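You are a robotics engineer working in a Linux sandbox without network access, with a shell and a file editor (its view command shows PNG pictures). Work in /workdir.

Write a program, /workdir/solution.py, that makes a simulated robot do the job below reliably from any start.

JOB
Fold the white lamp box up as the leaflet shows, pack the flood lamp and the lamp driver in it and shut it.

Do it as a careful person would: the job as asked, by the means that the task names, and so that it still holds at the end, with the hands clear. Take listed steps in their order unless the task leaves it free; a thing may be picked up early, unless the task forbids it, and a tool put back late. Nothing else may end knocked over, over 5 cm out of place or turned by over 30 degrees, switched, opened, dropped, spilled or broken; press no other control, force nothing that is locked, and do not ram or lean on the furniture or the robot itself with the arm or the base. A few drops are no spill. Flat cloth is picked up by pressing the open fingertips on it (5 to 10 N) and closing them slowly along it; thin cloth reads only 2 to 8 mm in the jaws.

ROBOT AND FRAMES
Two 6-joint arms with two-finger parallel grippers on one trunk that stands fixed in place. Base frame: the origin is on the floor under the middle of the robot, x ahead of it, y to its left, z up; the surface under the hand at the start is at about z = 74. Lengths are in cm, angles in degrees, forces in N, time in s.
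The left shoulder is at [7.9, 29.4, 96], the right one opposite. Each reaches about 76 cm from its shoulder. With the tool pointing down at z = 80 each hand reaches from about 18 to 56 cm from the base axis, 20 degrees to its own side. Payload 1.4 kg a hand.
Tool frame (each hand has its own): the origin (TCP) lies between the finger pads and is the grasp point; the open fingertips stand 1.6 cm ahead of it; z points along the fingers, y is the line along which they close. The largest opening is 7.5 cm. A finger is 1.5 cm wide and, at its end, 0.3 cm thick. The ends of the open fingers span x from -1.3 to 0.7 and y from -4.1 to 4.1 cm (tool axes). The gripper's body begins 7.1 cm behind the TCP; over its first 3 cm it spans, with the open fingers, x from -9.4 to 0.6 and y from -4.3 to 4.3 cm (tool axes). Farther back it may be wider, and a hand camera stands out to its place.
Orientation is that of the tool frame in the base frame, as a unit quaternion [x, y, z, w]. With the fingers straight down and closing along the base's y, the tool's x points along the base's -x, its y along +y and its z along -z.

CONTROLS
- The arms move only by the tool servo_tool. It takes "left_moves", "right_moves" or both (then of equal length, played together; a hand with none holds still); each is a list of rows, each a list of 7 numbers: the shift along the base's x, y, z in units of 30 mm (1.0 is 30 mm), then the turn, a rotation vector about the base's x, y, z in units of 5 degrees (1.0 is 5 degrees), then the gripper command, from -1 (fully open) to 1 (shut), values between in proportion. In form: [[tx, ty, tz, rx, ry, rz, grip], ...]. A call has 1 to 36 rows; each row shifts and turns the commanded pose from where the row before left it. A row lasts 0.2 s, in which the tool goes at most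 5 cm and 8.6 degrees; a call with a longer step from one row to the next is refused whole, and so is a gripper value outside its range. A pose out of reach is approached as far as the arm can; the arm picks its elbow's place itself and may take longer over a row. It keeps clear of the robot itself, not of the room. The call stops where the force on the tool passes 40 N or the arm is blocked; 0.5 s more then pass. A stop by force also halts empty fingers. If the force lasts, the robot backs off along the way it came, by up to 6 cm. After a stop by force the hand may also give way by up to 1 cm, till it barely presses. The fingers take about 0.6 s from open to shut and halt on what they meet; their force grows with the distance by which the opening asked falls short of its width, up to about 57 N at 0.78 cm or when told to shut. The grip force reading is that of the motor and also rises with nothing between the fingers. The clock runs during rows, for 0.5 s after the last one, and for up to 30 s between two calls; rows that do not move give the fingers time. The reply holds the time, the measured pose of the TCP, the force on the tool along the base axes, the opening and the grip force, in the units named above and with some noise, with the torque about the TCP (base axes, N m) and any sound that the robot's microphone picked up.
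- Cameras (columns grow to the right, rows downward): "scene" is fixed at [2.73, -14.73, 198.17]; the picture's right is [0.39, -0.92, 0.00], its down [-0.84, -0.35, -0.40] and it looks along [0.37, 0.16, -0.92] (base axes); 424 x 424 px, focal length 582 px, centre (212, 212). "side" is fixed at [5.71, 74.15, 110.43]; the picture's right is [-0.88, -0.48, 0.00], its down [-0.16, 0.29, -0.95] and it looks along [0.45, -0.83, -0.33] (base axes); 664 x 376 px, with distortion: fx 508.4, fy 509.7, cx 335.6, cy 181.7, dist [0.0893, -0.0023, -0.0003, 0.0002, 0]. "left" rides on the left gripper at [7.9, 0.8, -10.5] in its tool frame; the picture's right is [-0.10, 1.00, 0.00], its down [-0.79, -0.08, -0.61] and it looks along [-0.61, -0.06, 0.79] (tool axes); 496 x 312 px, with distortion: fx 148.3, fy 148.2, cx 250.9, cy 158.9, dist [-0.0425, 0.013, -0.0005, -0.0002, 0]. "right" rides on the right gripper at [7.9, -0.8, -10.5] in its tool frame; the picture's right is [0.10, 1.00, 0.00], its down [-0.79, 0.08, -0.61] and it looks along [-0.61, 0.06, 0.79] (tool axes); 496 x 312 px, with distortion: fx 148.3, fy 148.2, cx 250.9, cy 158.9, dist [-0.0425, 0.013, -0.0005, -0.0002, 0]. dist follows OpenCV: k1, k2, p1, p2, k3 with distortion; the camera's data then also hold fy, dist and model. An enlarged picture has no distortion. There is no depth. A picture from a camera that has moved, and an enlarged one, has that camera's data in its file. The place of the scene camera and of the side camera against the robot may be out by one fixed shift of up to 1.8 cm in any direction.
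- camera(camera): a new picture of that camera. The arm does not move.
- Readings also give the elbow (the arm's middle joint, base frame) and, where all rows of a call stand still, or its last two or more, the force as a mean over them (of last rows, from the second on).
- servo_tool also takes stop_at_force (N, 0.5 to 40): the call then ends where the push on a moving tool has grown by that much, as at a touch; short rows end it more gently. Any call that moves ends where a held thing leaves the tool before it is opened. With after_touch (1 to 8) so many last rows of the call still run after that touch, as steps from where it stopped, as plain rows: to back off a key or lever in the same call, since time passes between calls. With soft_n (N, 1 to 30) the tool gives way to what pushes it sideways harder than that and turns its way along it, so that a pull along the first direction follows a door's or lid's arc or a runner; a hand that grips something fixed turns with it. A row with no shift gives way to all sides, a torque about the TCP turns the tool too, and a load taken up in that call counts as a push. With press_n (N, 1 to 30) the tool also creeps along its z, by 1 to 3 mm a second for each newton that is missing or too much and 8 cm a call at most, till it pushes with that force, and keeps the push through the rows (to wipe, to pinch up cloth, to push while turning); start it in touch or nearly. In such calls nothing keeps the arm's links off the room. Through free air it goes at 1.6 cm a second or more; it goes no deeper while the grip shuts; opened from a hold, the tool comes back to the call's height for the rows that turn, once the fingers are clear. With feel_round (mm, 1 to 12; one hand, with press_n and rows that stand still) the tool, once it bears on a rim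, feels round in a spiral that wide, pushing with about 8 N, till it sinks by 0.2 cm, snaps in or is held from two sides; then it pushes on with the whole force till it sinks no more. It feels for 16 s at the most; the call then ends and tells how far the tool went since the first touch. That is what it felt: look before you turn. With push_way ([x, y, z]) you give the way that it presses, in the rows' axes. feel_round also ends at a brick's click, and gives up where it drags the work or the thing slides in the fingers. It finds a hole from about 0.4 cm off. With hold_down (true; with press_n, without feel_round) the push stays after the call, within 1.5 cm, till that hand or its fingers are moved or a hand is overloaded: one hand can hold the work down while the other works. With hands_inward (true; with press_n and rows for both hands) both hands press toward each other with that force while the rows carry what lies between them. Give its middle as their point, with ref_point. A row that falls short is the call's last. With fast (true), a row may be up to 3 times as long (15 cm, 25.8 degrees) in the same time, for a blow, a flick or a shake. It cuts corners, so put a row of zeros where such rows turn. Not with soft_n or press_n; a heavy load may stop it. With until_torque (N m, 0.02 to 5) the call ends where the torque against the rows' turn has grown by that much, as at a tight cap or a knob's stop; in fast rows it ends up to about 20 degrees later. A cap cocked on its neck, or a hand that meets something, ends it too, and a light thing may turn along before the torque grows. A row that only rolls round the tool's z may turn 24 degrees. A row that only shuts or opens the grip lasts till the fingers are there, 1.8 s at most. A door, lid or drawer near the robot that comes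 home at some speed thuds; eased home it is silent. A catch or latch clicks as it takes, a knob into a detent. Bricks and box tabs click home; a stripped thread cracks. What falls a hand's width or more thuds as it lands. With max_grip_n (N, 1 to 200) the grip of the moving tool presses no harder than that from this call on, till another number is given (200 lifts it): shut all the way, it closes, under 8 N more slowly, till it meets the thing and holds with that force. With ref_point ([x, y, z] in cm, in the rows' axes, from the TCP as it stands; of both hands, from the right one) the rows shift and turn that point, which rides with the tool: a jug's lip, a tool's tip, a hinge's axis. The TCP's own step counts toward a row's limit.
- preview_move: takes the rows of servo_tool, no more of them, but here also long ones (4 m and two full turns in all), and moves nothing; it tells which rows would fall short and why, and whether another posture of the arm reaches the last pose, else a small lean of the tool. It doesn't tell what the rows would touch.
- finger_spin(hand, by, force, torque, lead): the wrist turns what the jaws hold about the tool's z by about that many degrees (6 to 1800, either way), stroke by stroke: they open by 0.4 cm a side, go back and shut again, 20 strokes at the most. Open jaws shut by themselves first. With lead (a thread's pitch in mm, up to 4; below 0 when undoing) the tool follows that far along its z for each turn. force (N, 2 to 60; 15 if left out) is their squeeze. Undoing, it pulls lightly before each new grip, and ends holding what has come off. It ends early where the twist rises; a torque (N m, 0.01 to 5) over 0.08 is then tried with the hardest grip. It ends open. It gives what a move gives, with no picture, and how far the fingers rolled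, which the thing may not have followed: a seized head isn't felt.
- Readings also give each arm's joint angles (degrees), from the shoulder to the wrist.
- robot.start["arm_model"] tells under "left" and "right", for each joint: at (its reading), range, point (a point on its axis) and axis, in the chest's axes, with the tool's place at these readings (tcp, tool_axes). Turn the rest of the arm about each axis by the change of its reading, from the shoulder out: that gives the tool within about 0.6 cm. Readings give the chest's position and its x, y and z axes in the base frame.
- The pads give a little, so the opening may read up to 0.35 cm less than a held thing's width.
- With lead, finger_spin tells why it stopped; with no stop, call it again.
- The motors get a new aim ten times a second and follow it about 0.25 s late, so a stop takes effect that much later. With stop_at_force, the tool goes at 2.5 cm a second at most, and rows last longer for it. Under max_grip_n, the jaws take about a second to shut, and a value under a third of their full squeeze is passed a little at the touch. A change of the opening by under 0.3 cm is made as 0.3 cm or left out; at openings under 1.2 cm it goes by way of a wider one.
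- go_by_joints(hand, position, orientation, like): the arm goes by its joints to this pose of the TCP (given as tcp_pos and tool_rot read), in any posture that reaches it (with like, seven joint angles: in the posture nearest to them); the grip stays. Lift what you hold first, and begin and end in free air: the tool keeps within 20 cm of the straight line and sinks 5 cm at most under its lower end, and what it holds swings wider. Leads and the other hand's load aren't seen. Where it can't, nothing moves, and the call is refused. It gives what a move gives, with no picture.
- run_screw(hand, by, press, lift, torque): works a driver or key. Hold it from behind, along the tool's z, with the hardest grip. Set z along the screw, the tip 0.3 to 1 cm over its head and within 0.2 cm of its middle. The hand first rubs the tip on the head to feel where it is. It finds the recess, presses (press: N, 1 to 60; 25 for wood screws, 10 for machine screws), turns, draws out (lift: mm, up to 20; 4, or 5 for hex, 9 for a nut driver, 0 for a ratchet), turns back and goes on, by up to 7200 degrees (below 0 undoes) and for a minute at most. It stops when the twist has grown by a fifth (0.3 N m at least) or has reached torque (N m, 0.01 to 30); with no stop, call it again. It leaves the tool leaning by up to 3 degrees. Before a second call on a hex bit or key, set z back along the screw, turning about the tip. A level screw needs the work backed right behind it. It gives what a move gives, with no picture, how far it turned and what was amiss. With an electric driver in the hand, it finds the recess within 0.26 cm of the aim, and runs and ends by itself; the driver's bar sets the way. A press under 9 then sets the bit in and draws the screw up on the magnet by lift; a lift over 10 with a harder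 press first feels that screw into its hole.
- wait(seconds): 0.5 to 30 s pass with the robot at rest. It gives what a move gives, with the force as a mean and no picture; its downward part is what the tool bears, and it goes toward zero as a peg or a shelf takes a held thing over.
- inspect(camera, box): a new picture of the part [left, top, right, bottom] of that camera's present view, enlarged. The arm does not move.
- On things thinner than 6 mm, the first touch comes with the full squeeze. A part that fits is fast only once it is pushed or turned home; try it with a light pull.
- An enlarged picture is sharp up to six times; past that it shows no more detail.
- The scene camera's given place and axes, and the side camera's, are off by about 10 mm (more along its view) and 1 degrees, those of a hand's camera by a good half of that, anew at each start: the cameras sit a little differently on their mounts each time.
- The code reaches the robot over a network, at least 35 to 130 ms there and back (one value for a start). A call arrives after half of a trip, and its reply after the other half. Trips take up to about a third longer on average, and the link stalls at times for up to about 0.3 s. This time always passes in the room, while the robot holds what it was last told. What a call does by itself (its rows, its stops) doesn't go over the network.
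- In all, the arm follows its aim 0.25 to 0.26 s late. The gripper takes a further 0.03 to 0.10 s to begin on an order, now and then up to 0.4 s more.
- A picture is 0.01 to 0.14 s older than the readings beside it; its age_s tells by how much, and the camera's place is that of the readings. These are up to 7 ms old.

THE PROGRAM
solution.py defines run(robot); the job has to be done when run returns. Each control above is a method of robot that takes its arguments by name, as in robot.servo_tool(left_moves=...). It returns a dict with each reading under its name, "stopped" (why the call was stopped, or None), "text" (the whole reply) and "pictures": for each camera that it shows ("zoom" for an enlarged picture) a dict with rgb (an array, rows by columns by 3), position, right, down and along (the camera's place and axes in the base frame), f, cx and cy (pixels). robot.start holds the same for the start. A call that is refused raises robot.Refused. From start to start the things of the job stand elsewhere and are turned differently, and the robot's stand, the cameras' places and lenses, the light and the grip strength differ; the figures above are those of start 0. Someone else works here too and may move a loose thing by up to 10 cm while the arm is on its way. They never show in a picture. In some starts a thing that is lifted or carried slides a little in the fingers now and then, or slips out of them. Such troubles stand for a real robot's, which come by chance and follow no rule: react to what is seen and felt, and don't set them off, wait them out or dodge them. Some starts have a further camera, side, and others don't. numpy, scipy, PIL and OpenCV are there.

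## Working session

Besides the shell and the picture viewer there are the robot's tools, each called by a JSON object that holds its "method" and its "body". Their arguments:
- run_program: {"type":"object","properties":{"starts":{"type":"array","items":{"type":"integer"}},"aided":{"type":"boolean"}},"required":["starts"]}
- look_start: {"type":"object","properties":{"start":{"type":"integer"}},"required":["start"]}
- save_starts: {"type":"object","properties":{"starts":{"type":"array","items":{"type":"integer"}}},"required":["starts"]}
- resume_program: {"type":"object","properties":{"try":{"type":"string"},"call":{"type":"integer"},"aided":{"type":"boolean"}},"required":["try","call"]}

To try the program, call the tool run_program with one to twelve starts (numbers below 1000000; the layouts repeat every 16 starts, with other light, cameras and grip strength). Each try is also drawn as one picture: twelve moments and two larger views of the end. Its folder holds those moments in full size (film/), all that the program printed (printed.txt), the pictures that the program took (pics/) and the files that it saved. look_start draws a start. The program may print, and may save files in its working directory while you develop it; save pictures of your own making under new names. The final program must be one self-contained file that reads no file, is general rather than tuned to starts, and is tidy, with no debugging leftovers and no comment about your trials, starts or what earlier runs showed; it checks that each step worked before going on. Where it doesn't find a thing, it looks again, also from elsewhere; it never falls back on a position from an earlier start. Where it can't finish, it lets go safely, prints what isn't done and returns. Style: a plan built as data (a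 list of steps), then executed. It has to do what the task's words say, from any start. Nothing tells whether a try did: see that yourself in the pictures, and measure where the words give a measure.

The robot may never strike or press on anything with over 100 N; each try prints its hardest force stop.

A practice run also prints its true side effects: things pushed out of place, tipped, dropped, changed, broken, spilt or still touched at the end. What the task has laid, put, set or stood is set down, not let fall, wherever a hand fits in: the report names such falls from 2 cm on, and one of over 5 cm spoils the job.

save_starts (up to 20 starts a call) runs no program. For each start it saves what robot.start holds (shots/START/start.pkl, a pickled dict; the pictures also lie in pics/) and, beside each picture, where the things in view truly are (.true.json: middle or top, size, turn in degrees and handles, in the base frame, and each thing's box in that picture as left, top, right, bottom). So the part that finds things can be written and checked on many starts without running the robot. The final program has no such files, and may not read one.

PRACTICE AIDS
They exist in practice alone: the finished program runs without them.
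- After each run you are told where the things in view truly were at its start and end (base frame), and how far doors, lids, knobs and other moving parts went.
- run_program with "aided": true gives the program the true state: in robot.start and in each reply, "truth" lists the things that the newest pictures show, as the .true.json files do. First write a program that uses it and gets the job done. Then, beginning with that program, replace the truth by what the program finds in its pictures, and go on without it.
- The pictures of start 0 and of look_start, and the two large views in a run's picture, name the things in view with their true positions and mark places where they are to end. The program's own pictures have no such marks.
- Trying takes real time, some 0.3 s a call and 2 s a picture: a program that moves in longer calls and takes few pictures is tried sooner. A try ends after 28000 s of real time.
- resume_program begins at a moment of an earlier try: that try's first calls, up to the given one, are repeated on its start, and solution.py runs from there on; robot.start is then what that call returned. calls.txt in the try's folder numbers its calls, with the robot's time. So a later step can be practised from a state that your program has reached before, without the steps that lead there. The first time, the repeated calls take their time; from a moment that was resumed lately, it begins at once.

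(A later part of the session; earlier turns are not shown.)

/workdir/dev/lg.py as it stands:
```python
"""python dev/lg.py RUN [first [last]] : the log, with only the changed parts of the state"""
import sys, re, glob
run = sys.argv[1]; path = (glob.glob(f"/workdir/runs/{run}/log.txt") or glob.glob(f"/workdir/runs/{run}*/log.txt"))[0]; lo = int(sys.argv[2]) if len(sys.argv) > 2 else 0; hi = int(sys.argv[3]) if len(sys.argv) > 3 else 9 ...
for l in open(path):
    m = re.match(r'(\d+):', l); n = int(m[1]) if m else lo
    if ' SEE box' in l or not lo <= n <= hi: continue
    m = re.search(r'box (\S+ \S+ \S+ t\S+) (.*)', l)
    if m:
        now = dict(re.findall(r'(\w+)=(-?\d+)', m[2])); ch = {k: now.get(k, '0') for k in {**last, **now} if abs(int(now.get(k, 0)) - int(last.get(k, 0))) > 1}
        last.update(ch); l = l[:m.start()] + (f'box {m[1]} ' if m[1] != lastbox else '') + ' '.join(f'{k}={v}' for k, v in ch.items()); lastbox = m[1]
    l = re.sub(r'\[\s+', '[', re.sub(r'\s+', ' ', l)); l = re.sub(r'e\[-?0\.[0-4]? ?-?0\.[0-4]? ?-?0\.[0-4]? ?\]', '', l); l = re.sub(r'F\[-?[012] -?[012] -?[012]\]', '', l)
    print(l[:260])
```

```bash
cd /workdir; cat src/a_core.py src/h_shut.py src/z_run.py src/zz_run.py; cat dev/e32.py; grep -n -B3 -A12 preview_move dev/ctl.py
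```

```text
"""Fold a roll-end mailer box, pack the flood lamp and the lamp driver in it and shut it.

Lengths are in cm and angles in degrees. The box frame has its origin under the middle of the box's
floor, x toward the lid, y toward the left side wall and z up. Hand poses are written for the left
hand and are mirrored for the right one.
"""
import re
from contextlib import suppress
from functools import partial
from itertools import permutations
from typing import Callable, NamedTuple

import cv2
import numpy as np
from scipy.optimize import least_squares
from scipy.spatial.transform import Rotation

TABLE = 74.0
LEFT, RIGHT = 1, -1
NAME = {LEFT: 'left', RIGHT: 'right'}
DOWN = np.diag([-1.0, 1.0, -1.0])
TIP = np.array([0.05, 0.0, 1.6])
WIDEST = 7.5


class Trouble(Exception):
    """A step cannot be done."""


def vec(*values):
    return np.array(values, float)


def turn(x=0.0, y=0.0, z=0.0):
    """The rotation matrix of a rotation vector in degrees."""
    return Rotation.from_rotvec([x, y, z], degrees=True).as_matrix()


def turn_of(matrix):
    return Rotation.from_matrix(matrix).as_rotvec(degrees=True)


def cos(angle):
    return np.cos(np.radians(angle))


def sin(angle):
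    return np.sin(np.radians(angle))


def wrap(angle, period=360.0):
    return (angle + period / 2) % period - period / 2


def corners(xs, ys, zs):
    return np.array([(x, y, z) for x in xs for y in ys for z in zs], float)


class Pose(NamedTuple):
    """Where the fingertips are, how the hand is turned and opened, and the force with which it pushes."""
    tip: np.ndarray
    axes: np.ndarray
    gap: float = 0.0
    push: np.ndarray = np.zeros(3)

    def toward(self, other, share):
        axes = turn(*turn_of(other.axes @ self.axes.T) * share) @ self.axes
        return Pose(self.tip + (other.tip - self.tip) * share, axes, self.gap + (other.gap - self.gap) * share,
                    self.push + (other.push - self.push) * share)


class Frame:
    """A place and a heading on the table."""

    def __init__(self, x=0.0, y=0.0, yaw=0.0):
        self.x, self.y, self.yaw = float(x), float(y), float(yaw)
        self.origin, self.axes = vec(x, y, TABLE), turn(z=yaw)

    def to_base(self, points):
        return np.asarray(points, float) @ self.axes.T + self.origin

    def from_base(self, points):
        return (np.asarray(points, float) - self.origin) @ self.axes

    def moved(self, x, y, yaw=0.0):
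        """The frame that lies at this place and heading within this one."""
        return Frame(*self.to_base([x, y, 0])[:2], self.yaw + yaw)

    def pose(self, side, x, y, z, yaw=0.0, ahead=0.0, out=0.0, gap=0.0, push=(0, 0, 0)):
        """Fingertips at (x, y, z); the hand is turned by yaw and then leans ahead (+x) and out (+y)."""
        axes = self.axes @ turn(-side * out, ahead) @ turn(z=side * yaw) @ DOWN
        return Pose(self.to_base([x, side * y, z]), axes, gap, self.axes @ (vec(1, side, 1) * push))


LID_X, LID_HINGE = HALF_WIDTH, HEIGHT + 0.1
BESIDE_LID = (2, 21, 15, -80, 0, 55)
WING_OVERFOLD, TUCK_OVERFOLD = 165, 125
SHUT_Y = -1


def across_lid(stages):
    """Poses of a hand that reaches in from the side and closes across the upright lid.

    A stage: how far the front and the rear pad are before the lid, the fingertips' y and z, and their push toward the middle.
    """
    def pose(front, rear, y, z, push=0):
        return LID_X - (front + rear) / 2, y, z, -90, 0, 75, front - rear, (0, -push, 0)
    return [pose(*stage) for stage in stages]


def hold_lid(job, side):
    """Pinches the lid across its flat wing."""
    job.steady(side, [BESIDE_LID] + across_lid([(2, -2, 16, 12), (2, -2, 6.2, 10)]), across_lid([(0, 0, 6.2, 10)] * 5), BESIDE_LID,
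               across_lid([(1.5, -1.5, 6.2, 10)] * 3 + [(1.5, -1.5, 15.5, 11)]) + [BESIDE_LID])


def hold_front(job, side):
    """Pinches the front wall."""
    def pose(z, gap):
        return -HALF_WIDTH, 4 + (z - 4.5) * 0.5, z, -90, 0, 32, gap
    beside = (-5, 19, 15, -75, 0, 40, 3.5)
    job.steady(side, [beside, pose(9, 3.5), pose(4.5, 3.5)], [pose(4.5, 0)] * 5, BESIDE_LID, [pose(4.5, 3)] * 3 + [pose(10, 3), beside])


def fold_wing(job, side):
    """The front fingertip sweeps a wing round till it nearly lies on the lid, which the rear finger backs."""
    def stage(angle, push=0):
        radius = np.interp(angle, (135, 165), (3.4, 3.0))
        front = radius * sin(angle) + np.interp(angle, (0, 90, 180), (-0.6, 0, 0.2))
        rear = min(front, np.interp(angle, (135, 160), (-1.3, -0.2)))
        return front, rear, WING_HINGE + radius * cos(angle) + np.interp(angle, (0, 90, 180), (0, 0.45, 0)), 9.8, push * (angle > 80)
    other_flat = job.angles[f'{NAME[-side]} wing'] < 15
    (hold_lid if other_flat else hold_front)(job, -side)
    job.go({side: [BESIDE_LID] + across_lid([(-2.5, -2.5, 15.5, 10.5)])}, step=2.5, max_grip_n=200)
    job.go({side: across_lid([(-2.5, -2.5, 11.2, 9.8)])}, step=1)
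    job.go({side: across_lid([stage(angle, 2) for angle in between(0, WING_OVERFOLD)] + [stage(WING_OVERFOLD, 2)] * 8)}, step=0.8)
    job.go({side: across_lid([stage(angle) for angle in between(WING_OVERFOLD, 70)] + [(3.2, -1.2, 16, 12)]) + [BESIDE_LID]}, step=1.5)
    job.go({side: [BESIDE_BOX]})
    job.see({f'{NAME[side]} wing': 86})


def way_of(angle):
    """The direction of a panel that is turned this far from upright toward the front."""
    return vec(-sin(angle), 0, cos(angle))


def on_lid(lid, y, posture, force=0.0, radius=7.5, off=0.0):
    """A fingertip on the outside of the lid."""
    normal = way_of(lid - 90)
    return (*(vec(LID_X, y, LID_HINGE) + radius * way_of(lid) + (0.45 + off) * normal), *posture, 0, -force * normal)


def on_tuck(lid, tuck, y, posture, force=0.0, radius=4.0, off=0.0):
    """A fingertip on the outside of the tuck flap."""
    normal = way_of(lid + tuck - 90)
    tip = vec(LID_X, y, LID_HINGE) + LID_DEPTH * way_of(lid) + radius * way_of(lid + tuck) + (0.45 + off) * normal
    return (*tip, *posture, 0, -force * normal)


def lid_angle(job):
    return job.angles['lid'] + job.angles['back'] - 90


def fold_tuck(job):
    """A fingertip sweeps the tuck flap forward and down."""
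    (hold_lid if job.angles['right wing'] < 15 else hold_front)(job, RIGHT)
    lid, start, posture = lid_angle(job), max(job.angles['tuck'] - 15, -3), (0, -5, 55)
    job.go({LEFT: [(6, 18, 20, *posture), on_tuck(lid, start, 9, posture, off=2), on_tuck(lid, start, 2, posture, off=1.5)]})
    way = [on_tuck(lid, angle, 2, posture, 2) for angle in between(start, TUCK_OVERFOLD)]
    job.go({LEFT: way + way[-1:] * 3}, step=1.0)
    job.go({LEFT: [on_tuck(lid, angle, 2, posture) for angle in between(TUCK_OVERFOLD, 50)] + [(0, 17, 22, *posture)]}, step=2)
    job.see({'tuck': 65})


def shut_lid(job):
    """The left fingertip steers the tuck flap in behind the front wall; the right one follows the lid and presses it down.

    The two stay in one line, so that they do not turn the box.
    """
    job.let_go()
    job.see()
    lid, tuck = lid_angle(job), job.angles['tuck']
    steering, pressing = (-70, -25, 35), (0, 0, 50)
    steer, follow = partial(on_tuck, y=SHUT_Y, posture=steering, radius=3.7), partial(on_lid, y=-SHUT_Y, posture=pressing)
    lids = between(np.clip(lid + 15, 18, 58), 60, 8)
    job.go({LEFT: [(-2, 16, 22, *steering), steer(lid, tuck, off=1.5)], RIGHT: [(7, 17, 17, *pressing), follow(lid, off=2)]})
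    job.go({LEFT: [steer(lid + share * 4, tuck + share * (90 - tuck), force=share) for share in (0, 0.5, 1)]
            + [steer(min(lid + 8, 58), 105, force=1.3), steer(lids[0] - 3, 116, force=1.3)]}, step=0.6)
    job.go({RIGHT: [follow(lids[0] - 8)]}, step=1.0)
    job.go({LEFT: [steer(angle, 116, force=1.3) for angle in lids], RIGHT: [follow(angle, force=1.2) for angle in (*lids, 66, 72)]}, step=0.7)
    job.go({LEFT: [(x, SHUT_Y, z, *steering) for x, z in ((-5, 8), (-8, 9))]}, step=0.8)
    job.go({LEFT: [(-6, 18, 14, *steering)]})
    job.go({RIGHT: [follow(angle, force=force) for angle, force in ((82, 2), (90, 3), (92, 6))]}, step=0.6)
    job.arms.call('wait', seconds=4)
    job.go({RIGHT: [follow(90), follow(90, off=3), (-2, 18, 14, *pressing)]}, step=1.5)
    job.go({side: [job.stand_by(side)] for side in NAME})
    job.see({'lid': 91, 'tuck': 88})
class Step(NamedTuple):
    """What is to be done, how, and by what it is known to be done; needs: the steps whose results each try relies on."""
    title: str
    action: Callable
    done: Callable
    tries: int = 3
    needs: tuple = ()


def at_least(angle, *names):
    return lambda job: sum(job.angles[name] for name in names) >= angle


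SQUARE = Step('set the box square before the robot', square_box, square)


def parking_step(name):
    return Step(f'set the {name} aside', partial(park, name=name), partial(parked, name=name), 6)


def wall_steps():
    lay = Step('lay the flat box crosswise', place_blank, blank_placed, 10)
    end = Step('lift the end of the lid', flick_tuck, at_least(15, 'back', 'lid', 'tuck'), 6)
    back = Step('raise the back wall', lift_back, at_least(30, 'back'), 3, (end,))
    front = Step('raise the front wall', flick_front, at_least(24, 'front'), 6)
    both = Step('fold the front and back walls up', fold_front_and_back, lambda job: min(job.angles['front'], job.angles['back']) > 62, 2)
    return [lay, end, back, front, both, SQUARE]


def ear_step(side, wall):
    name = f'{NAME[side]} {wall} ear'
    return Step(f'fold the {name} in', partial(fold_ear, side=side, wall=wall), at_least(76, name), 3, (SQUARE,))


def side_steps(side):
    name = f'{NAME[side]} side wall'
    outer, top, inner = (f'{NAME[side]} {part}' for part in ('outer', 'top', 'inner'))
    front = Step('set the front wall upright', partial(right_front, side=side), at_least(85, 'front'), 3, (SQUARE,))
    back = Step('set the back wall upright', partial(right_back, side=side), at_least(85, 'back'), 3, (SQUARE,))
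    end = Step(f'lift the end of the {name}', partial(flick_side, side=side), at_least(20, outer, top, inner), 6, (SQUARE,))
    lift = Step(f'raise the {name}', partial(lift_side, side=side), at_least(30, outer), 3, (end, SQUARE))
    crease = Step(f'crease the top of the {name}', partial(crease_top, side=side), at_least(62, top, inner), 2, (SQUARE,))
    roll = Step(f'roll the {name} over the ears', partial(roll_side, side=side), at_least(250, outer, top, inner), 3, (SQUARE,))
    lock = Step(f'lock the {name}', partial(press_home, side=side), lambda job: side in job.locked, 2, (roll,))
    return [front, back, end, lift, crease, roll, lock]


def packing_step(name):
    return Step(f'pack the {name}', partial(pack, name=name), lambda job: name in job.packed, 6, (parking_step(name),))


def lid_steps():
    left, right = (Step(f'fold the {NAME[side]} wing in', partial(fold_wing, side=side), at_least(76, f'{NAME[side]} wing'), 4, (SQUARE,))
                   for side in (LEFT, RIGHT))
    tuck = Step('fold the tuck flap', fold_tuck, at_least(50, 'tuck'), 3, (SQUARE,))
    return [left, tuck, right, Step('shut the lid', shut_lid, at_least(85, 'lid'), 3, (left, tuck, right, SQUARE))]


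def make_plan():
    return [Step('find the flat box', survey, lambda job: job.table is not None, 2),
            parking_step(DRIVER), parking_step(LAMP),
            *wall_steps(),
            *(ear_step(side, wall) for side in (LEFT, RIGHT) for wall in ('back', 'front')),
            *side_steps(RIGHT), *side_steps(LEFT),
            packing_step(LAMP), packing_step(DRIVER),
            *lid_steps()]


def carry_out(job, step):
    for _ in range(step.tries):
        if step.done(job):
            return
        for earlier in step.needs:
            carry_out(job, earlier)
        step.action(job)
    if not step.done(job):
        raise Trouble(f'could not {step.title}')
def leave(job):
    """Sets down what is carried, lets go and draws both hands clear."""
    with suppress(Trouble):
        job.let_go()
    for side, arm in job.arms.items():
        with suppress(Trouble):
            if arm.gap > arm.aim.gap + 2:
                job.go({side: [arm.aim._replace(tip=vec(*arm.aim.tip[:2], TABLE + 0.8))]}, step=0.5, stop_at_force=10)
            drop_hold(job, side)
            job.go({side: [job.stand_by(side)]})


def run(robot):
    job, plan = Job(robot), make_plan()
    for number, step in enumerate(plan):
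        try:
            carry_out(job, step)
        except Trouble as trouble:
            leave(job)
            print(f'Stopped: {trouble}. Not done:', '; '.join(later.title for later in plan[number:]))
            return
    print('The box is folded up, packed and shut.')
import traceback
_see, _agrees = Job.see, Fit.agrees
def agrees(fit):
    ok = _agrees(fit); fit.quality = fit.shares(); QUAL.append(f'{fit.quality[0]:.3f}/{fit.quality[1]:.2f}' + ('' if ok else '!'))
    for p in fit.pictures: keep(p.view, NAME[p.view.side] + str(len(QUAL)), JOB)
    return ok
Fit.agrees = agrees
def logged_see(job, *a, **k):
    r = job.robot; QUAL.clear(); true = r.box()
    if true and not hasattr(job, 'gauge'): job.gauge = Frame(*job.box.to_base(true.from_base(BASE.origin))[:2], job.box.yaw - true.yaw)
    try: _see(job, *a, **k)
    finally:
        true = r.box()
        if true:
            t = job.gauge.moved(true.x, true.y, true.yaw); A = r.angles(); d = {n: job.angles[n] - A[n] for n in A}
            for s in NAME.values():
                if s + ' top' in d and s + ' inner' in d: d[s + ' inner'] += d.pop(s + ' top')
            r.say('SAW', fr(job.box), f'err {job.box.x - t.x:.1f} {job.box.y - t.y:.1f} {wrap(job.box.yaw - t.yaw):.1f}', *[f'{short(n)}{v:+.0f}' for n, v in d.items() if abs(v) > 4.5], *QUAL); r.say('SEE', r.state())
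        else: r.say('SAW', fr(job.box), *[f'{short(n)}:{v:.0f}' for n, v in job.angles.items() if abs(v) > 4.5], *QUAL)
Job.see = logged_see; QUAL = []
def drive(robot, job, first=0, last=99):
    global JOB; JOB = job
    plan = make_plan(); titles = [s.title for s in plan]
    def logged(step, k):
        def action(job):
            robot.say('DO', k, step.title); robot.step = k; sabotage(job, k, step); step.action(job)
        return step._replace(action=action, needs=tuple(logged(n, k) for n in step.needs))
    for k, step in list(enumerate(plan))[first:last]:
        try:
            carry_out(job, logged(step, k))
        except Trouble as t:
            robot.say('FAILED', k, step.title, t, robot.state()); checkpoint(job, 'failed'); return
        except Exception:
            robot.say('CRASH', traceback.format_exc()); return
        if k == 0: robot.say('blank', fr(job.box), 'true', fr(robot.box()), 'edge', job.table.edge, 'goal', fr(job.goal), len(job.eyes.sightings), {short(n): (fr(i.frame), robot.T.get(n, {}).get('centre')) for n, i in job.items.items()})
        if k in (3, 8, 12, 19, 26, 28, 31): checkpoint(job, f'after {k}')
    robot.say('ALL DONE', robot.state())
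def sabotage(job, k, step): pass
def run(robot):
    robot = Spy(robot); job = Job(robot); watch(job); drive(robot, job)
63-                rows_.append([*map(float, ((p1 - R1 @ TIP) - (p - R @ TIP)) / 3), *map(float, Rot.from_matrix(R1 @ R.T).as_rotvec(degrees=True) / 5), grip_value(g)])
64-                p, R = p1, R1
65-            args[h + '_moves'] = rows_
66:        return s.robot.preview_move(**args)
```

```bash
cd /workdir; cat src/f_kblank.py; cat dev/tools.py; python dev/lg.py 053_start108 0 30 | cut -c1-260
```

```text
NOOKS = [(vec(x, side * y, 0), vec(cos(opening), side * sin(opening), 0)) for side in NAME
         for x, y, opening in ((5.65, 13.45, 45), (-5.65, 13.45, 135), (11.65, 10, 84), (21.65, 7.8, 50))] + [(vec(-10.7, 0, 0), vec(-1, 0, 0))]
STROKE_POSTURES = [(yaw, ahead, -3) for ahead in (0, -15, 15, -30) for yaw in (0, -30, 30)]


def over_blank(blank):
    x, y, _ = blank.to_base(MIDDLE)
    return Frame(np.clip(x, 30, 40), np.clip(y, -9, 9))


def survey(job):
    """Finds the flat blank, calibrates both arms on it from several postures, and maps the table."""
    views, blank = [], None
    for number, pose in enumerate(LOOKOUTS):
        if number < 2 or not blank:
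            views += job.look_from(pose)
            blank = blank or job.eyes.find_blank(views[-2:])
    if not blank:
        return
    close = [view for pose in ((2, 16, 14, 0, -32, 5), (0, 13, 13, 20, -12, 35), (-1, 13, 13, -50, 0, 22))
             for view in job.look_from(pose, over_blank(blank))]
    job.box = job.eyes.find_blank(close, blank) or blank
    for view in views:
        job.eyes.place(view)
    job.table = Table(views + close, job.box)
    note_items(job, views + close)
    side = LEFT if wrap(job.box.yaw) > 0 else RIGHT
    job.goal = job.table.backed_off(Frame(max(34, job.table.edge + 12), -4 * side, 88 * side), 2.5)


def plan_stroke(job, route):
    """Two opposite nooks in the flat blank's outline by which the hands can take it farthest along the route."""
    def reach(side, frames, half, posture):
        poses = (frame.pose(side, 0, half + 0.5, 0, *posture) for frame in frames)
        return next((k for k, (frame, pose) in enumerate(zip(frames, poses))
                     if abs(wrap(frame.yaw)) > 68 or not (job.table.has_room(pose) and job.arms[side].allows(pose))), len(frames))
    plans = []
    for (left, left_opening), (right, right_opening) in permutations(NOOKS, 2):
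        half = np.linalg.norm(left - right) / 2
        line = (left - right) / (2 * half)
        if half < 11 or min(line @ left_opening, -line @ right_opening) < cos(40):
            continue
        yaw = np.degrees(np.arctan2(-line[0], line[1]))
        frames = [frame.moved(*(left + right)[:2] / 2, yaw) for frame in route]
        postures = {side: max(STROKE_POSTURES, key=lambda posture: reach(side, frames, half, posture)) for side in NAME}
        openings = {LEFT: route[0].axes @ left_opening, RIGHT: route[0].axes @ right_opening}
        plans.append((frames[:min(reach(side, frames, half, postures[side]) for side in NAME)], half, postures, openings))
    return max(plans, key=lambda plan: (len(plan[0]), -max((abs(wrap(frame.yaw)) for frame in plan[0]), default=0)))


def stroke(job, frames, half, postures, openings):
    """Two fingertips slide on the table with the blank between them."""
    def pose(side, frame, squeeze, press, away=0.0, z=0.0):
        seated = frame.pose(side, 0, half, z, *postures[side], 0, (0, -squeeze, -press))
        return seated._replace(tip=seated.tip + away * openings[side])
    job.go({side: [pose(side, frames[0], 0, 0, 2, z) for z in (7, 1)] for side in NAME})
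    job.touch_down({side: pose(side, frames[0], 0, 0, 2) for side in NAME})
    job.go({side: [pose(side, frames[0], *stage) for stage in ((0, 0, 2, 0.7), (0, 0, 2), (0, 6, 2), (5, 6, 0))] for side in NAME}, step=0.45)
    ways = {}
    for side in NAME:
        way = [pose(side, frame, 4, 6) for frame in frames]
        pulls = np.gradient([pose.tip for pose in way], axis=0)
        pulls *= 3 / np.maximum(np.linalg.norm(pulls, axis=1, keepdims=True), 0.3)
        ways[side] = [pose._replace(push=pose.push + pull) for pose, pull in zip(way, pulls)] + [way[-1]]
    job.go(ways, step=1.0)
    now = {side: arm.pose()._replace(gap=0.0) for side, arm in job.arms.items()}
    line = (now[LEFT].tip - now[RIGHT].tip) / (2 * half)
    job.go({side: [pose._replace(tip=pose.tip + side * away * line + vec(0, 0, up)) for away, up in ((0.5, 0), (1.5, 0.8), (2, 8))]
            for side, pose in now.items()}, step=1.5)


def place_blank(job):
    """Takes the flat blank toward its place, crosswise before the robot."""
    route = job.table.route(job.box, job.goal)
    frames, *grip = plan_stroke(job, route)
    if len(frames) < 2:
        raise Trouble('the hands cannot reach the flat blank')
    stroke(job, frames, *grip)
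    guess = route[len(frames) - 1]
    for pose, frame in [((1, 13, 12, 0, -8, 15), over_blank(guess))] + [(pose, BASE) for pose in LOOKOUTS]:
        blank = job.eyes.find_blank(job.look_from(pose, frame), guess)
        if blank:
            job.box = blank
            return
    raise Trouble('the flat blank is not to be seen')


def blank_placed(job):
    return abs(wrap(job.goal.yaw - job.box.yaw)) < 8 and abs(job.goal.x - job.box.x) < 2.5 and abs(job.goal.y - job.box.y) < 3.5
import os, pickle, re, time
np.set_printoptions(precision=1, suppress=True, linewidth=220)
START = int(re.findall(r'start(\d+)', os.getcwd())[-1]) if 'start' in os.getcwd() else 0
def short(n): return ''.join(w[0] for w in n.split()) if ' ' in n else n
TRUE = {'front wall': 'front', 'back wall': 'back', 'lid': 'lid', 'tuck flap': 'tuck'}
for _n in NAME.values(): TRUE.update({f'{_n} {a}': f'{_n} {b}' for a, b in (('front ear',) * 2, ('back ear',) * 2, ('lid wing', 'wing'), ('outer wall', 'outer'), ('wall top', 'top'), ('inner wall', 'inner'))})
class Spy:
    """passes calls on, keeps the truth and a log"""
    def __init__(s, robot):
        s.r, s.start, s.Refused, s.T, s.log, s.n = robot, robot.start, robot.Refused, {}, open('log.txt', 'w'), 0; s.note(robot.start); s.clock = 0
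    def note(s, r):
        t = r.get('truth') or []
        for x in (t['things'] if isinstance(t, dict) else t): s.T[x['name']] = x
        s.clock = r.get('clock', getattr(s, 'clock', 0))
    def __getattr__(s, name):
        def call(**k):
            r = getattr(s.r, name)(**k); s.note(r); s.n += 1
            odd = [l for l in r['text'].split('\n') if l and not l.startswith(('left_', 'right_', 'chest', 'clock', 'stops so far', 'truth')) and 'joints allow' not in l]
            if name in ('servo_tool', 'wait') and (odd or r['stopped']): s.say('  TEXT', (' | '.join(odd) or r['stopped'])[:230])
            return r
        return call
    def say(s, *a): print(f'{s.n}:{s.clock:.0f}s', *a, file=s.log, flush=True)
    def box(s):
        b = s.T.get('white lamp box'); return b and Frame(*b['centre'][:2], wrap(b['yaw'] + 90))
    def angles(s): return {v: s.T['white lamp box ' + k]['now'] for k, v in TRUE.items() if 'white lamp box ' + k in s.T}
    def state(s):
        b = s.box(); return '' if not b else f"box {b.x:.1f} {b.y:.1f} {b.yaw:.0f} t{s.T['white lamp box']['tilt']} " + ' '.join(f'{short(k)}={v:.0f}' for k, v in s.angles().items() if abs(v) > .9)
def tab(robot, name='right'):
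    a = robot.angles(); o, t, i = (a[f'{name} {k}'] for k in ('outer', 'top', 'inner')); d = lambda a: vec(cos(a), sin(a))
    p = vec(8.584, .1) + 6.183 * d(o) + .492 * d(o + t) + 6.237 * d(o + t + i); robot.say(f'   tab {p[0]:.2f} {p[1]:.2f}', o, t, i)
def fr(f): return 'None' if f is None else f'({f.x:.1f},{f.y:.1f},{f.yaw:.1f})'
def watch(job):
    """log every move"""
    move = job.arms.move
    def logged(ways, **k):
        ok = move(ways, **k); F = job.box or BASE
        with open('joints.pkl', 'ab') as f:
            for s in ways: a = job.arms[s]; pickle.dump((job.robot.n, s, a.wanted, a.lead, a.joints, a.aim.push, a.force, ok, a.gap), f)
        job.robot.say(' ', *[f"{NAME[s][0]}{F.from_base(job.arms[s].pose().tip)}e{job.arms[s].pose().tip - job.arms[s].aim.tip}F{job.arms[s].force.round().astype(int)}" for s in ways], job.robot.state()); return ok
    job.arms.move = logged
def keep(view, tag, job):
    d = {k: v for k, v in vars(view).items() if k in ('place', 'axes', 'focal', 'centre', 'lens', 'side', 'joints')}
    pickle.dump(dict(view=d, rgb=view.rgb.astype(np.uint8), clear=view.clear.astype(np.uint8), truth=dict(job.robot.T), box=job.box and (job.box.x, job.box.y, job.box.yaw), angles=dict(getattr(job, 'angles', {})), step=getattr(job.robot, 'step', 0) if 'step' in vars(job.robot) else -1, arms={s: (a.joints, a.errors, a.gap) for s, a in job.arms.items()}, gauge=(job.gauge.x, job.gauge.y, job.gauge.yaw) if hasattr(job, 'gauge') else None), open(f'v_{job.robot.n:03d}_{tag}.pkl', 'wb'))
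def prepare(robot):
    robot = Spy(robot); job = Job(robot); watch(job); job.survey(); say = robot.say
    say('blank', fr(job.box), 'true', fr(robot.box()), 'edge', job.table.edge, len(job.eyes.sightings), {short(n): (fr(i.frame), robot.T.get(n, {}).get('centre')) for n, i in job.items.items()})
    goal = job.blank_goal(); say('goal', fr(goal)); job.park(goal); say('parked', [robot.T.get(n, {}).get('centre') for n in SIZE])
    job.place_blank(goal); say('blank', fr(job.box), 'true', fr(robot.box()), len(job.eyes.sightings)); checkpoint(job, 'placed'); return robot, job

class _P(pickle.Pickler):
    def persistent_id(s, o):
        if isinstance(o, Spy): return 'robot'
        if isinstance(o, type) and globals().get(o.__name__) is o and o.__module__ == __name__: return o.__name__
        if isinstance(o, View) or type(o).__name__ == 'function' and o.__name__ == 'logged': return 'none'
def checkpoint(job, tag=''):
    with open(f'cp_{job.robot.n}.pkl', 'wb') as f:
        reading, job.arms.reading = job.arms.reading, None; _P(f).dump((job, job.robot.n, job.robot.T)); job.arms.reading = reading
    job.robot.say('CP', tag, job.robot.state())
def restore(robot, path):
    robot = Spy(robot)
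    class U(pickle.Unpickler):
        def persistent_load(s, k): return robot if k == 'robot' else None if k == 'none' else globals()[k]
    job, robot.n, T = U(open('/workdir/runs/' + path + '.pkl', 'rb')).load(); robot.T = {**T, **robot.T}; vars(job.arms).pop('move', None); watch(job); return robot, job
PICS = False
def true_see(job, *a, **k):
    """stands in for the tracker"""
    r = job.robot
    job.box, job.angles = r.box() or job.box, {**getattr(job, 'angles', {}), **r.angles()}
    if PICS:
        for side in NAME: keep(job.eyes.look(side), NAME[side], job)
    r.say('SEE', r.state())
Job.true_see = true_see
def snap(job, tag='', cam='scene', size=130):
    v = View(job.robot.start['pictures'][cam] if cam in job.robot.start['pictures'] else job.robot.camera(camera=cam)['pictures'][cam]); c = v.project(job.box.to_base([0, 0, 4])); h, w = v.light.shape
    x, y = int(np.clip(c[0] - size, 0, w - 2 * size)), int(np.clip(c[1] - size * .75, 0, h - size * 1.5))
    n = job.robot.n; im = job.robot.r.inspect(camera=cam, box=[x, y, x + 2 * size, y + int(size * 1.5)])['pictures']['zoom']['rgb']; job.robot.n += 1
    cv2.imwrite(f's_{n:03d}_{tag}.png', np.asarray(im)[..., ::-1])
class slow:
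    """with slow(job): every pose is a call of its own"""
    def __init__(s, job, cam=None, size=130): s.job, s.cam, s.size = job, cam, size
    def __enter__(s):
        s.move = move = s.job.arms.move
        def each(ways, **k):
            for n in range(max(map(len, ways.values()))):
                ok = move({side: [w[min(n, len(w) - 1)]] for side, w in ways.items()}, **k)
                if s.cam: snap(s.job, '', s.cam, s.size)
            return ok
        s.job.arms.move = each
    def __exit__(s, *a): s.job.arms.move = s.move
0:0s DO 0 find the flat box 
1:2s l[32. 17. 20.1] r[32. -16.8 20. ] box 27.2 -3.7 -45 t0 
4:4s l[41.6 33.3 15. ] r[41.8 -33.2 14.9] 
7:6s l[31.7 8.6 14.1] r[32.1 -23. 14.1] 
10:8s l[30.1 5.9 13. ] r[29.9 -20.1 13. ] 
13:11s l[28.9 5.7 13.1] r[28.9 -20. 13. ] 
15:11s blank (26.5,-3.7,-45.3) true (27.2,-3.7,-45.0) edge 14.0 goal (34.0,4.0,-88.0) 8 {} 
15:11s DO 1 set the lamp driver aside 
16:14s l[-16. 23.3 15.9] r[18.2 -10.3 16. ] 
17:15s l[-10.7 18.5 20.1] r[13.4 -5. 20.3] 
20:17s l[-15.8 23.7 15.8] r[18.3 -10.3 15.8] 
21:18s l[-15.4 36.6 15. ] r[31.7 -9.7 15.1] 
24:20s l[-15.3 23.7 15.9]e[0.6 -0.1 -0.1] r[18.5 -10.2 16.1] 
25:21s l[-22.4 25.7 14.9] r[20.4 -16.9 15. ] 
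28:23s r[25.6 -30.5 9. ] l[-15.4 23.3 15.9] 
```

```bash
cd /workdir; python dev/lg.py 053_start108 30 110 | cut -c1-300 | head -120; sed -n 50,70p dev/ctl.py; grep -rl "preview" runs/*/calls.txt | head
```

```text
31:24s r[25.4 -30.2 4.1] box 27.2 -3.7 -45 t0 
32:26s r[25.8 -30.1 0.9] 
33:29s r[25.5 -30.1 2.8] 
34:31s r[31.9 -10.6 2.7]e[0.5 0.2 0. ] 
35:32s r[31.7 -10.9 3.1] 
36:34s r[31.9 -10.7 0.6] 
37:36s r[31.2 -11.5 4. ] 
38:37s r[30.5 -12.3 10.7]e[0.2 -0. 0.7] 
38:37s DO 2 set the flood lamp aside 
39:41s l[-25.6 16. 8.8] r[18.3 -10.3 16.1] 
42:42s TEXT left hand out of reach, approached as far as the arm can: row 1 (row 1: the arm would meet the robot's body; short by 1.9 cm and 1.0 degrees) 
43:42s TEXT left hand out of reach, approached as far as the arm can: row 1 (row 1: the arm would meet the robot's body; short by 4.8 cm and 1.0 degrees) 
43:42s l[-25.3 16.1 8.5] 
45:44s TEXT left hand out of reach, approached as far as the arm can: row 1 (row 1: the arm would meet the robot's body; short by 1.4 cm and 0.0 degrees) 
46:45s TEXT left hand out of reach, approached as far as the arm can: row 1 (row 1: the arm would meet the robot's body; short by 2.3 cm and 0.0 degrees) 
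47:46s TEXT left hand out of reach, approached as far as the arm can: row 1 (row 1: the arm would meet the robot's body; short by 3.4 cm and 0.0 degrees) 
48:46s TEXT left hand out of reach, approached as far as the arm can: row 1 (row 1: the arm would meet the robot's body; short by 4.3 cm and 0.0 degrees) 
48:46s l[-25.3 16.1 8.5] 
50:48s TEXT left hand out of reach, approached as far as the arm can: row 1 (row 1: the arm would meet the robot's body; short by 1.3 cm and 0.0 degrees) 
51:50s TEXT left hand out of reach, approached as far as the arm can: row 1 (row 1: the arm would meet the robot's body; short by 1.0 cm and 0.0 degrees) 
52:51s TEXT left hand out of reach, approached as far as the arm can: row 1 (row 1: the arm would meet the robot's body; short by 0.6 cm and 0.0 degrees) 
53:54s l[-25. 15.3 2.8] 
54:56s l[-24.7 15.8 10. ]e[0.6 -0.2 0. ] 
54:56s DO 2 set the flood lamp aside 
55:62s l[-25.3 15.4 9. ] r[18.3 -10.4 16.1] 
58:62s TEXT left hand out of reach, approached as far as the arm can: row 1 (row 1: the arm would meet the robot's body; short by 2.0 cm and 1.0 degrees) 
59:63s TEXT left hand out of reach, approached as far as the arm can: row 1 (row 1: the arm would meet the robot's body; short by 5.1 cm and 1.0 degrees) 
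59:63s l[-25. 15.7 8.8] 
61:65s TEXT left hand out of reach, approached as far as the arm can: row 1 (row 1: the arm would meet the robot's body; short by 1.2 cm and 1.0 degrees) 
62:66s TEXT left hand out of reach, approached as far as the arm can: row 1 (row 1: the arm would meet the robot's body; short by 2.3 cm and 2.0 degrees) 
63:66s TEXT left hand out of reach, approached as far as the arm can: row 1 (row 1: the arm would meet the robot's body; short by 3.4 cm and 2.0 degrees) 
64:67s TEXT left hand out of reach, approached as far as the arm can: row 1 (row 1: the arm would meet the robot's body; short by 4.4 cm and 2.0 degrees) 
64:67s l[-25. 15.7 8.7] 
66:69s TEXT left hand out of reach, approached as far as the arm can: row 1 (row 1: the arm would meet the robot's body; short by 1.2 cm and 0.0 degrees) 
67:70s TEXT left hand out of reach, approached as far as the arm can: row 1 (row 1: the arm would meet the robot's body; short by 1.3 cm and 0.0 degrees) 
68:72s TEXT left hand out of reach, approached as far as the arm can: row 1 (row 1: the arm would meet the robot's body; short by 0.9 cm and 0.0 degrees) 
69:73s TEXT left hand out of reach, approached as far as the arm can: row 1 (row 1: the arm would meet the robot's body; short by 0.7 cm and 0.0 degrees) 
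70:76s l[-25.4 15.5 2.6] 
71:79s l[-25.1 16. 9.8]e[0.5 0.3 -0.2] 
71:79s DO 2 set the flood lamp aside 
73:84s l[-25.4 15.4 8.9] r[18.3 -10.4 16. ] 
76:85s TEXT left hand out of reach, approached as far as the arm can: row 1 (row 1: the arm would meet the robot's body; short by 2.1 cm and 1.0 degrees) 
77:86s TEXT left hand out of reach, approached as far as the arm can: row 1 (row 1: the arm would meet the robot's body; short by 5.1 cm and 1.0 degrees) 
77:86s l[-25. 15.8 8.7] 
79:88s TEXT left hand out of reach, approached as far as the arm can: row 1 (row 1: the arm would meet the robot's body; short by 1.2 cm and 0.0 degrees) 
80:88s TEXT left hand out of reach, approached as far as the arm can: row 1 (row 1: the arm would meet the robot's body; short by 2.1 cm and 0.0 degrees) 
81:89s TEXT left hand out of reach, approached as far as the arm can: row 1 (row 1: the arm would meet the robot's body; short by 3.2 cm and 0.0 degrees) 
82:90s TEXT left hand out of reach, approached as far as the arm can: row 1 (row 1: the arm would meet the robot's body; short by 4.2 cm and 0.0 degrees) 
82:90s l[-25. 15.8 8.7] 
84:92s TEXT left hand out of reach, approached as far as the arm can: row 1 (row 1: the arm would meet the robot's body; short by 1.2 cm and 0.0 degrees) 
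85:92s TEXT left hand out of reach, approached as far as the arm can: row 1 (row 1: the arm would meet the robot's body; short by 1.0 cm and 0.0 degrees) 
86:94s TEXT left hand out of reach, approached as far as the arm can: row 1 (row 1: the arm would meet the robot's body; short by 0.6 cm and 0.0 degrees) 
87:97s l[-25. 15.5 2.9] 
88:99s l[-24.8 15.8 9.9]e[0.5 -0. -0.1] 
88:99s DO 2 set the flood lamp aside 
90:105s l[-25.2 15.3 8.9] r[18.3 -10.5 16. ] 
93:106s TEXT left hand out of reach, approached as far as the arm can: row 1 (row 1: the arm would meet the robot's body; short by 2.0 cm and 1.0 degrees) 
94:107s TEXT left hand out of reach, approached as far as the arm can: row 1 (row 1: the arm would meet the robot's body; short by 5.1 cm and 1.0 degrees) 
94:107s l[-25. 15.6 8.7] 
96:108s TEXT left hand out of reach, approached as far as the arm can: row 1 (row 1: the arm would meet the robot's body; short by 1.3 cm and 0.0 degrees) 
97:109s TEXT left hand out of reach, approached as far as the arm can: row 1 (row 1: the arm would meet the robot's body; short by 2.2 cm and 0.0 degrees) 
98:110s TEXT left hand out of reach, approached as far as the arm can: row 1 (row 1: the arm would meet the robot's body; short by 3.3 cm and 0.0 degrees) 
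99:111s TEXT left hand out of reach, approached as far as the arm can: row 1 (row 1: the arm would meet the robot's body; short by 4.5 cm and 0.0 degrees) 
99:111s l[-25. 15.6 8.7] 
100:112s TEXT left hand out of reach, approached as far as the arm can: row 1 (row 1: the arm would meet the robot's body; short by 1.3 cm and 0.0 degrees) 
101:113s TEXT left hand out of reach, approached as far as the arm can: row 1 (row 1: the arm would meet the robot's body; short by 1.3 cm and 0.0 degrees) 
102:114s TEXT left hand out of reach, approached as far as the arm can: row 1 (row 1: the arm would meet the robot's body; short by 0.7 cm and 0.0 degrees) 
103:117s l[-25.1 15.5 3.1] 
104:120s l[-24.9 15.8 10.1]e[0.5 0.2 0.1] 
104:120s DO 2 set the flood lamp aside 
106:126s l[-25.2 15.3 8.8] r[18.3 -10.5 16. ] 
109:126s TEXT left hand out of reach, approached as far as the arm can: row 1 (row 1: the arm would meet the robot's body; short by 2.0 cm and 1.0 degrees) 
110:127s TEXT left hand out of reach, approached as far as the arm can: row 1 (row 1: the arm would meet the robot's body; short by 5.0 cm and 1.0 degrees) 
110:127s l[-24.8 15.7 8.7] 
        r = s.robot.camera(camera=cam); s.cams[cam] = r['pictures'][cam]; s.note(r); return r
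    def note(s, r):
        t = truth(r); s.th.update(t)
        if t: print('   T', {''.join(w[0] for w in k.split()) if ' ' in k else k: int(round(v['now'])) for k, v in sorted(t.items()) if 'now' in v and abs(v['now']) > 0.5}, ' '.join(map(str, t['box']['centre'] + [t['box']['yaw'], t['box']['tilt']])) if 'box' in t else '')
    def frame(s):
        b = s.th['box']; s.B = rz(b['yaw']); s.c = A(b['centre'][0], b['centre'][1], 74)
    def W(s, u, v, z): return s.c + s.B @ A(u, v, z)
    def preview(s, left=None, right=None):
        args = {}
        for h, way in (('left', left), ('right', right)):
            if way is None: continue
            p, R = s.cmd[h]; rows_ = []
            for p1, R1, g in way:
                rows_.append([*map(float, ((p1 - R1 @ TIP) - (p - R @ TIP)) / 3), *map(float, Rot.from_matrix(R1 @ R.T).as_rotvec(degrees=True) / 5), grip_value(g)])
                p, R = p1, R1
            args[h + '_moves'] = rows_
        return s.robot.preview_move(**args)
runs/003_start0/calls.txt
runs/006_start6/calls.txt
runs/037_start10/calls.txt
```

```bash
cd /workdir; cat /tmp/j.py; python /tmp/j.py 053_start108:38:56; sed -n 38,56p runs/053_start108/calls.txt | cut -c1-400; grep -n preview runs/037_start10/calls.txt runs/006_start6/calls.txt | cut -c1-300 | head; grep -i -m5 -A3 "preview\|would fall\|all rows" runs/006_start6/printed.txt runs/037_start10/printed.txt runs/003_start0/printed.txt | cut -c1-500 | head -30
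```

```text
import sys, glob, pickle, numpy as np
for p in sorted(glob.glob('/workdir/src/*.py')): exec(compile(open(p).read(), p, 'exec'))
np.set_printoptions(precision=1, suppress=True, linewidth=220)
def load(run):
    out=[]
    with open(f'/workdir/runs/{run}/joints.pkl','rb') as f:
        while True:
            try: out.append(pickle.load(f))
            except EOFError: return out
for a in sys.argv[1:]:
    run, lo, hi = a.split(':')
    for n, s, wanted, lead, joints, push, force, ok, gap in load(run):
        if int(lo) <= n <= int(hi):
            place, axes, pts, _ = forward(s, joints)
            print(run, n, NAME[s], 'J', joints, 'tip', place + axes @ TIP, 'elbow', pts[2], 'cuff', pts[3], 'wrist', pts[4], 'cam', place + axes @ CAMERA_END, ok)
053_start108 38 right J [-5.  49.8 67.4 82.1 91.8 -4.4] tip [ 39.9 -33.9  84.5] elbow [ 28.1 -31.9 113.1] cuff [ 52.5 -34.1 107.2] wrist [ 50.1 -33.9 100.2] cam [ 36.4 -33.8 100.9] True
053_start108 39 left J [-20.   -2.  147.   47.7  74.   54.8] tip [20.5 26.2 82.9] elbow [  7.   30.4 122.4] cuff [ 24.8  36.9 105.7] wrist [23.3 36.3 98.5] cam [20.1 23.  99.4] True
053_start108 39 right J [ 11.4   9.1 108.6  59.7  89.8  11.7] tip [ 32.8 -23.6  90.2] elbow [ 12.1 -28.8 122.1] cuff [ 36. -24. 116.] wrist [ 36.4 -23.9 108.6] cam [ 23.4 -23.8 104.1] True
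053_start108 43 left J [-19.8  -1.9 147.6  45.9  73.6  55.7] tip [20.8 26.1 82.6] elbow [  7.   30.4 122.4] cuff [ 24.7  36.7 105.5] wrist [23.3 36.2 98.3] cam [20.2 22.9 99.1] False
053_start108 48 left J [-19.9  -1.9 147.6  45.9  73.6  55.6] tip [20.8 26.2 82.6] elbow [  7.   30.4 122.4] cuff [ 24.7  36.7 105.5] wrist [23.3 36.2 98.3] cam [20.2 22.9 99.1] False
053_start108 53 left J [-18.5  13.3 152.5  26.8  72.6  56.4] tip [20.6 25.4 76.8] elbow [ 13.7  32.6 121.7] cuff [24.9 36.3 99.4] wrist [23.3 35.8 92.2] cam [20.2 22.5 93.3] True
053_start108 54 left J [-18.4  -4.8 146.2  49.9  72.6  57.2] tip [21.  25.5 84.1] elbow [  5.8  29.9 122.3] cuff [ 24.8  36.2 106.9] wrist [23.4 35.8 99.6] cam [ 20.4  22.4 100.6] True
053_start108 55 left J [-18.1  -2.9 147.5  47.7  73.5  56. ] tip [20.3 25.6 83.1] elbow [  6.6  30.2 122.4] cuff [ 24.8  36.1 105.9] wrist [23.3 35.6 98.6] cam [19.9 22.4 99.5] True
053_start108 55 right J [ 11.4   9.  108.9  59.5  89.9  11.8] tip [ 32.7 -23.7  90.1] elbow [ 12.  -28.8 122.1] cuff [ 36.  -23.9 115.9] wrist [ 36.3 -23.9 108.5] cam [ 23.3 -23.8 104. ] True
38 37.0 s servo_tool
39 40.7 s servo_tool
40 40.8 s camera
41 40.8 s inspect
42 41.6 s servo_tool
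43 42.4 s servo_tool
44 43.2 s go_by_joints
45 43.9 s servo_tool
46 44.7 s servo_tool
47 45.5 s servo_tool
48 46.2 s servo_tool
49 47.0 s go_by_joints
50 48.3 s servo_tool
51 49.6 s servo_tool
52 50.9 s servo_tool
53 54.0 s servo_tool
54 56.4 s servo_tool
55 61.5 s servo_tool
56 61.6 s camera
runs/037_start10/calls.txt:2:2 2.3 s preview_move
runs/037_start10/calls.txt:3:3 2.4 s preview_move
runs/037_start10/calls.txt:4:4 2.5 s preview_move
runs/037_start10/calls.txt:5:5 2.5 s preview_move
runs/037_start10/calls.txt:6:6 2.6 s preview_move
runs/037_start10/calls.txt:7:7 2.9 s preview_move
runs/037_start10/calls.txt:8:8 3.0 s preview_move
runs/037_start10/calls.txt:9:9 3.0 s preview_move
runs/037_start10/calls.txt:10:10 3.1 s preview_move
runs/037_start10/calls.txt:11:11 3.2 s preview_move
runs/006_start6/printed.txt:{'stopped': None, 'text': "left hand would fall short: row 2 (row 2: the arm would meet the robot's body; short by 9.7 cm and 0.0 degrees; no clear posture reaches the last pose from here; it does with the tool turned by [-6.0, 29.0, 0.0] degrees about the base axes)", 'left hand would fall short': "row 2 (row 2: the arm would meet the robot's body; short by 9.7 cm and 0.0 degrees; no clear posture reaches the last pose from here; it does with the tool turned by [-6.0
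runs/006_start6/printed.txt-{'stopped': None, 'text': 'every row is in reach', 'every row is in reach': '', 'truth': [{'name': 'white lamp box', 'centre': [36.3, -8.8, 74.1], 'size': [17.1, 10.2, 0.2], 'yaw': -78.0, 'tilt': 0, 'foot_top_z': [74.0, 74.2]}, {'name': 'flood lamp', 'centre': [45.5, 28.2, 75.2], 'size': [5.6, 5.0, 2.4], 'yaw': -37.0, 'tilt': 0, 'foot_top_z': [74.0, 76.4]}, {'name': 'white lamp box inside', 'top': [36.7, -8.8, 74.2], 'size': [13.2, 7.6], 'yaw': -78.0}, {'name': 'lamp 
runs/006_start6/printed.txt:{'stopped': None, 'text': "left hand would fall short: row 2 (row 2: the arm would meet the robot's body; short by 9.7 cm and 0.0 degrees; no clear posture reaches the last pose from here; it does with the tool turned by [-6.0, 29.0, 0.0] degrees about the base axes)", 'left hand would fall short': "row 2 (row 2: the arm would meet the robot's body; short by 9.7 cm and 0.0 degrees; no clear posture reaches the last pose from here; it does with the tool turned by [-6.0
runs/006_start6/printed.txt-0 28 every row is in reach
runs/006_start6/printed.txt-0 25 every row is in reach
runs/006_start6/printed.txt-0 22 every row is in reach
--
runs/006_start6/printed.txt:-90 22 left hand would fall short: row 3 (row 3: the arm would meet the robot's body; short by 1.0 cm and 0.0 degrees; no clear posture reaches the last pose from here; it does with the tool turned by [0.0, 15.0, 0.0] degrees about the base axes)
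runs/006_start6/printed.txt:-90 19 left hand would fall short: row 3 (row 3: the arm would meet the robot's body; short by 4.0 cm and 0.0 degrees; no clear posture reaches the last pose from here)
runs/006_start6/printed.txt:12 left hand would fall short: row 2 (row 2: the arm would meet the other arm; short by 2.4 cm and 0.0 degrees; another posture of the arm reaches the last pose)
runs/006_start6/printed.txt-right hand would fall short: row 2 (row 2: the arm would meet the other arm; short by 1.2 cm and 0.0 degrees; another posture of the arm reaches the last pose)
runs/006_start6/printed.txt-10 left hand would fall short: row 2 (row 2: the arm would meet the other arm; short by 3.4 cm and 0.0 degrees; another posture of the arm reaches the last pose)
runs/006_start6/printed.txt-right hand would fall short: row 2 (row 2: the arm would meet the other arm; short by 2.3 cm and 0.0 degrees; another posture of the arm reaches the last pose)
```

```bash
cd /workdir; grep -n "DO 8" runs/053_start104/log.txt | head -3; N=$(grep "DO 8" runs/053_start104/log.txt | head -1 | cut -d: -f1); python dev/lg.py 053_start104 $((N-3)) $((N+30)) | cut -c1-300; python /tmp/j.py 053_start104:$N:$((N+14)); cat dev/e33.py; ls runs/053_start104/cp_* runs/053_start108/cp_*
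```

```text
85:92:182s DO 8 set the box square before the robot
90:182s l[21.6 -0.4 12.1]e[0.5 -0.3 0.1] box 33.2 -5.3 97 t0 front=76 back=92 tuck=3 lfe=-10 lbe=-14 rfe=-10 rbe=-14
92:182s SAW (33.6,-5.5,95.7) err -0.2 0.1 -0.7 0.000/0.84 
92:182s DO 8 set the box square before the robot 
93:190s TEXT left hand out of reach, approached as far as the arm can: row 17 (row 17: the arm would meet the other arm; short by 0.9 cm and 0.0 degrees) 
94:190s TEXT left hand out of reach, approached as far as the arm can: row 1 (row 1: the arm would meet the other arm; short by 3.3 cm and 0.0 degrees) 
94:190s l[-6.1 2.9 11.1]e[-0. -0.4 3.1] r[-18.3 3.5 16.2] 
95:191s TEXT left hand out of reach, approached as far as the arm can: row 1 (row 1: the arm would meet the other arm; short by 4.6 cm and 0.0 degrees) 
95:191s l[-6.1 2.8 11.1] 
97:194s TEXT left hand out of reach, approached as far as the arm can: row 1 (row 1: the arm would meet the other arm; short by 2.1 cm and 1.0 degrees) 
98:194s TEXT left hand out of reach, approached as far as the arm can: row 1 (row 1: the arm would meet the other arm; short by 3.9 cm and 1.0 degrees) 
99:195s TEXT left hand out of reach, approached as far as the arm can: row 1 (row 1: the arm would meet the other arm; short by 5.5 cm and 1.0 degrees) 
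99:195s l[-6.2 2.9 10.7] 
101:198s l[21.3 -2.5 12.9] box 33.0 -3.7 96 t32 back=71 lbe=-9 rbe=-10 lo=-2
104:202s l[-7.8 23.9 16.1] r[-8. -24.1 16.3] box 33.0 -3.6 96 t33 back=68 tuck=1
107:213s l[-7.7 16.7 20.4] r[-7.8 -16.9 20.4] 
109:213s SAW (40.0,0.0,0.0) err 6.4 3.8 -95.4 back+25 lbe-5 0.397/0.23! 0.068/0.47! 0.122/0.33! 
109:213s FAILED 8 set the box square before the robot the box is not to be made out 
109:213s CP failed 
053_start104 94 left J [ 60.5  46.3  64.5  60.9 107.6  65.5] tip [ 31.1 -11.   85.1] elbow [ 16.4  11.6 114.2] cuff [ 28.7 -10.1 111.1] wrist [ 29.2 -11.1 103.8] cam [ 18.2 -12.3  95.7] True
053_start104 94 right J [ 11.8   9.9 107.8  63.3  90.4  10. ] tip [ 31.6 -24.   90.4] elbow [ 12.4 -28.7 122. ] cuff [ 36.4 -23.7 116. ] wrist [ 36.2 -23.7 108.6] cam [ 23.  -24.2 104.8] True
053_start104 95 left J [ 60.5  46.3  64.6  60.9 107.6  65.5] tip [ 31.1 -11.   85.1] elbow [ 16.4  11.6 114.2] cuff [ 28.7 -10.1 111.1] wrist [ 29.2 -11.1 103.8] cam [ 18.2 -12.3  95.7] False
053_start104 99 left J [ 60.6  46.4  65.4  59.8 107.6  65.4] tip [ 31.1 -11.1  84.7] elbow [ 16.4  11.6 114.2] cuff [ 28.6 -10.1 110.7] wrist [ 29.2 -11.1 103.4] cam [ 18.2 -12.3  95.3] False
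053_start104 101 left J [ 20.9   7.  119.   40.3  78.5  -5.1] tip [33.2 16.1 87. ] elbow [ 10.9  28.1 122.2] cuff [ 32.7  19.8 112.7] wrist [ 34.3  19.2 105.5] cam [23.5 23.7 98.4] True
053_start104 104 left J [ 10.2   9.5 108.7  62.6  87.5  10.3] tip [31.4 23.8 90.2] elbow [ 12.2  28.9 122. ] cuff [ 36.3  24.5 115.8] wrist [ 36.2  24.6 108.4] cam [ 22.9  24.4 104.7] True
053_start104 104 right J [ 11.9   9.7 107.6  63.5  90.7  10. ] tip [ 31.6 -24.1  90.5] elbow [ 12.3 -28.7 122. ] cuff [ 36.3 -23.6 116.1] wrist [ 36.2 -23.7 108.7] cam [ 23.  -24.1 104.9] True
exec(open('/workdir/dev/e32.py').read())
def run(robot):
    robot, job = restore(robot, '047_start3/cp_106')
    global JOB; JOB = job
    for a in job.arms.values(): a.trail = []
    pin_floor(job, RIGHT, BY_FRONT_WALL)
    go = job.go; count = [0]
    def go2(ways, frame=None, **k):
        count[0] += 1
        if count[0] == 2:
            for pose in ways[LEFT][:10]:
                go({LEFT: [pose]}, frame, **k); snap(job, '', 'scene', 60); keep(job.eyes.look(LEFT), 'left', job); keep(job.eyes.look(RIGHT), 'right', job)
            return go({LEFT: ways[LEFT][10:]}, frame, **k)
        return go(ways, frame, **k)
    job.go = go2
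    fold_ear(job, LEFT, 'back')
runs/053_start104/cp_109.pkl
runs/053_start104/cp_50.pkl
runs/053_start108/cp_139.pkl
```

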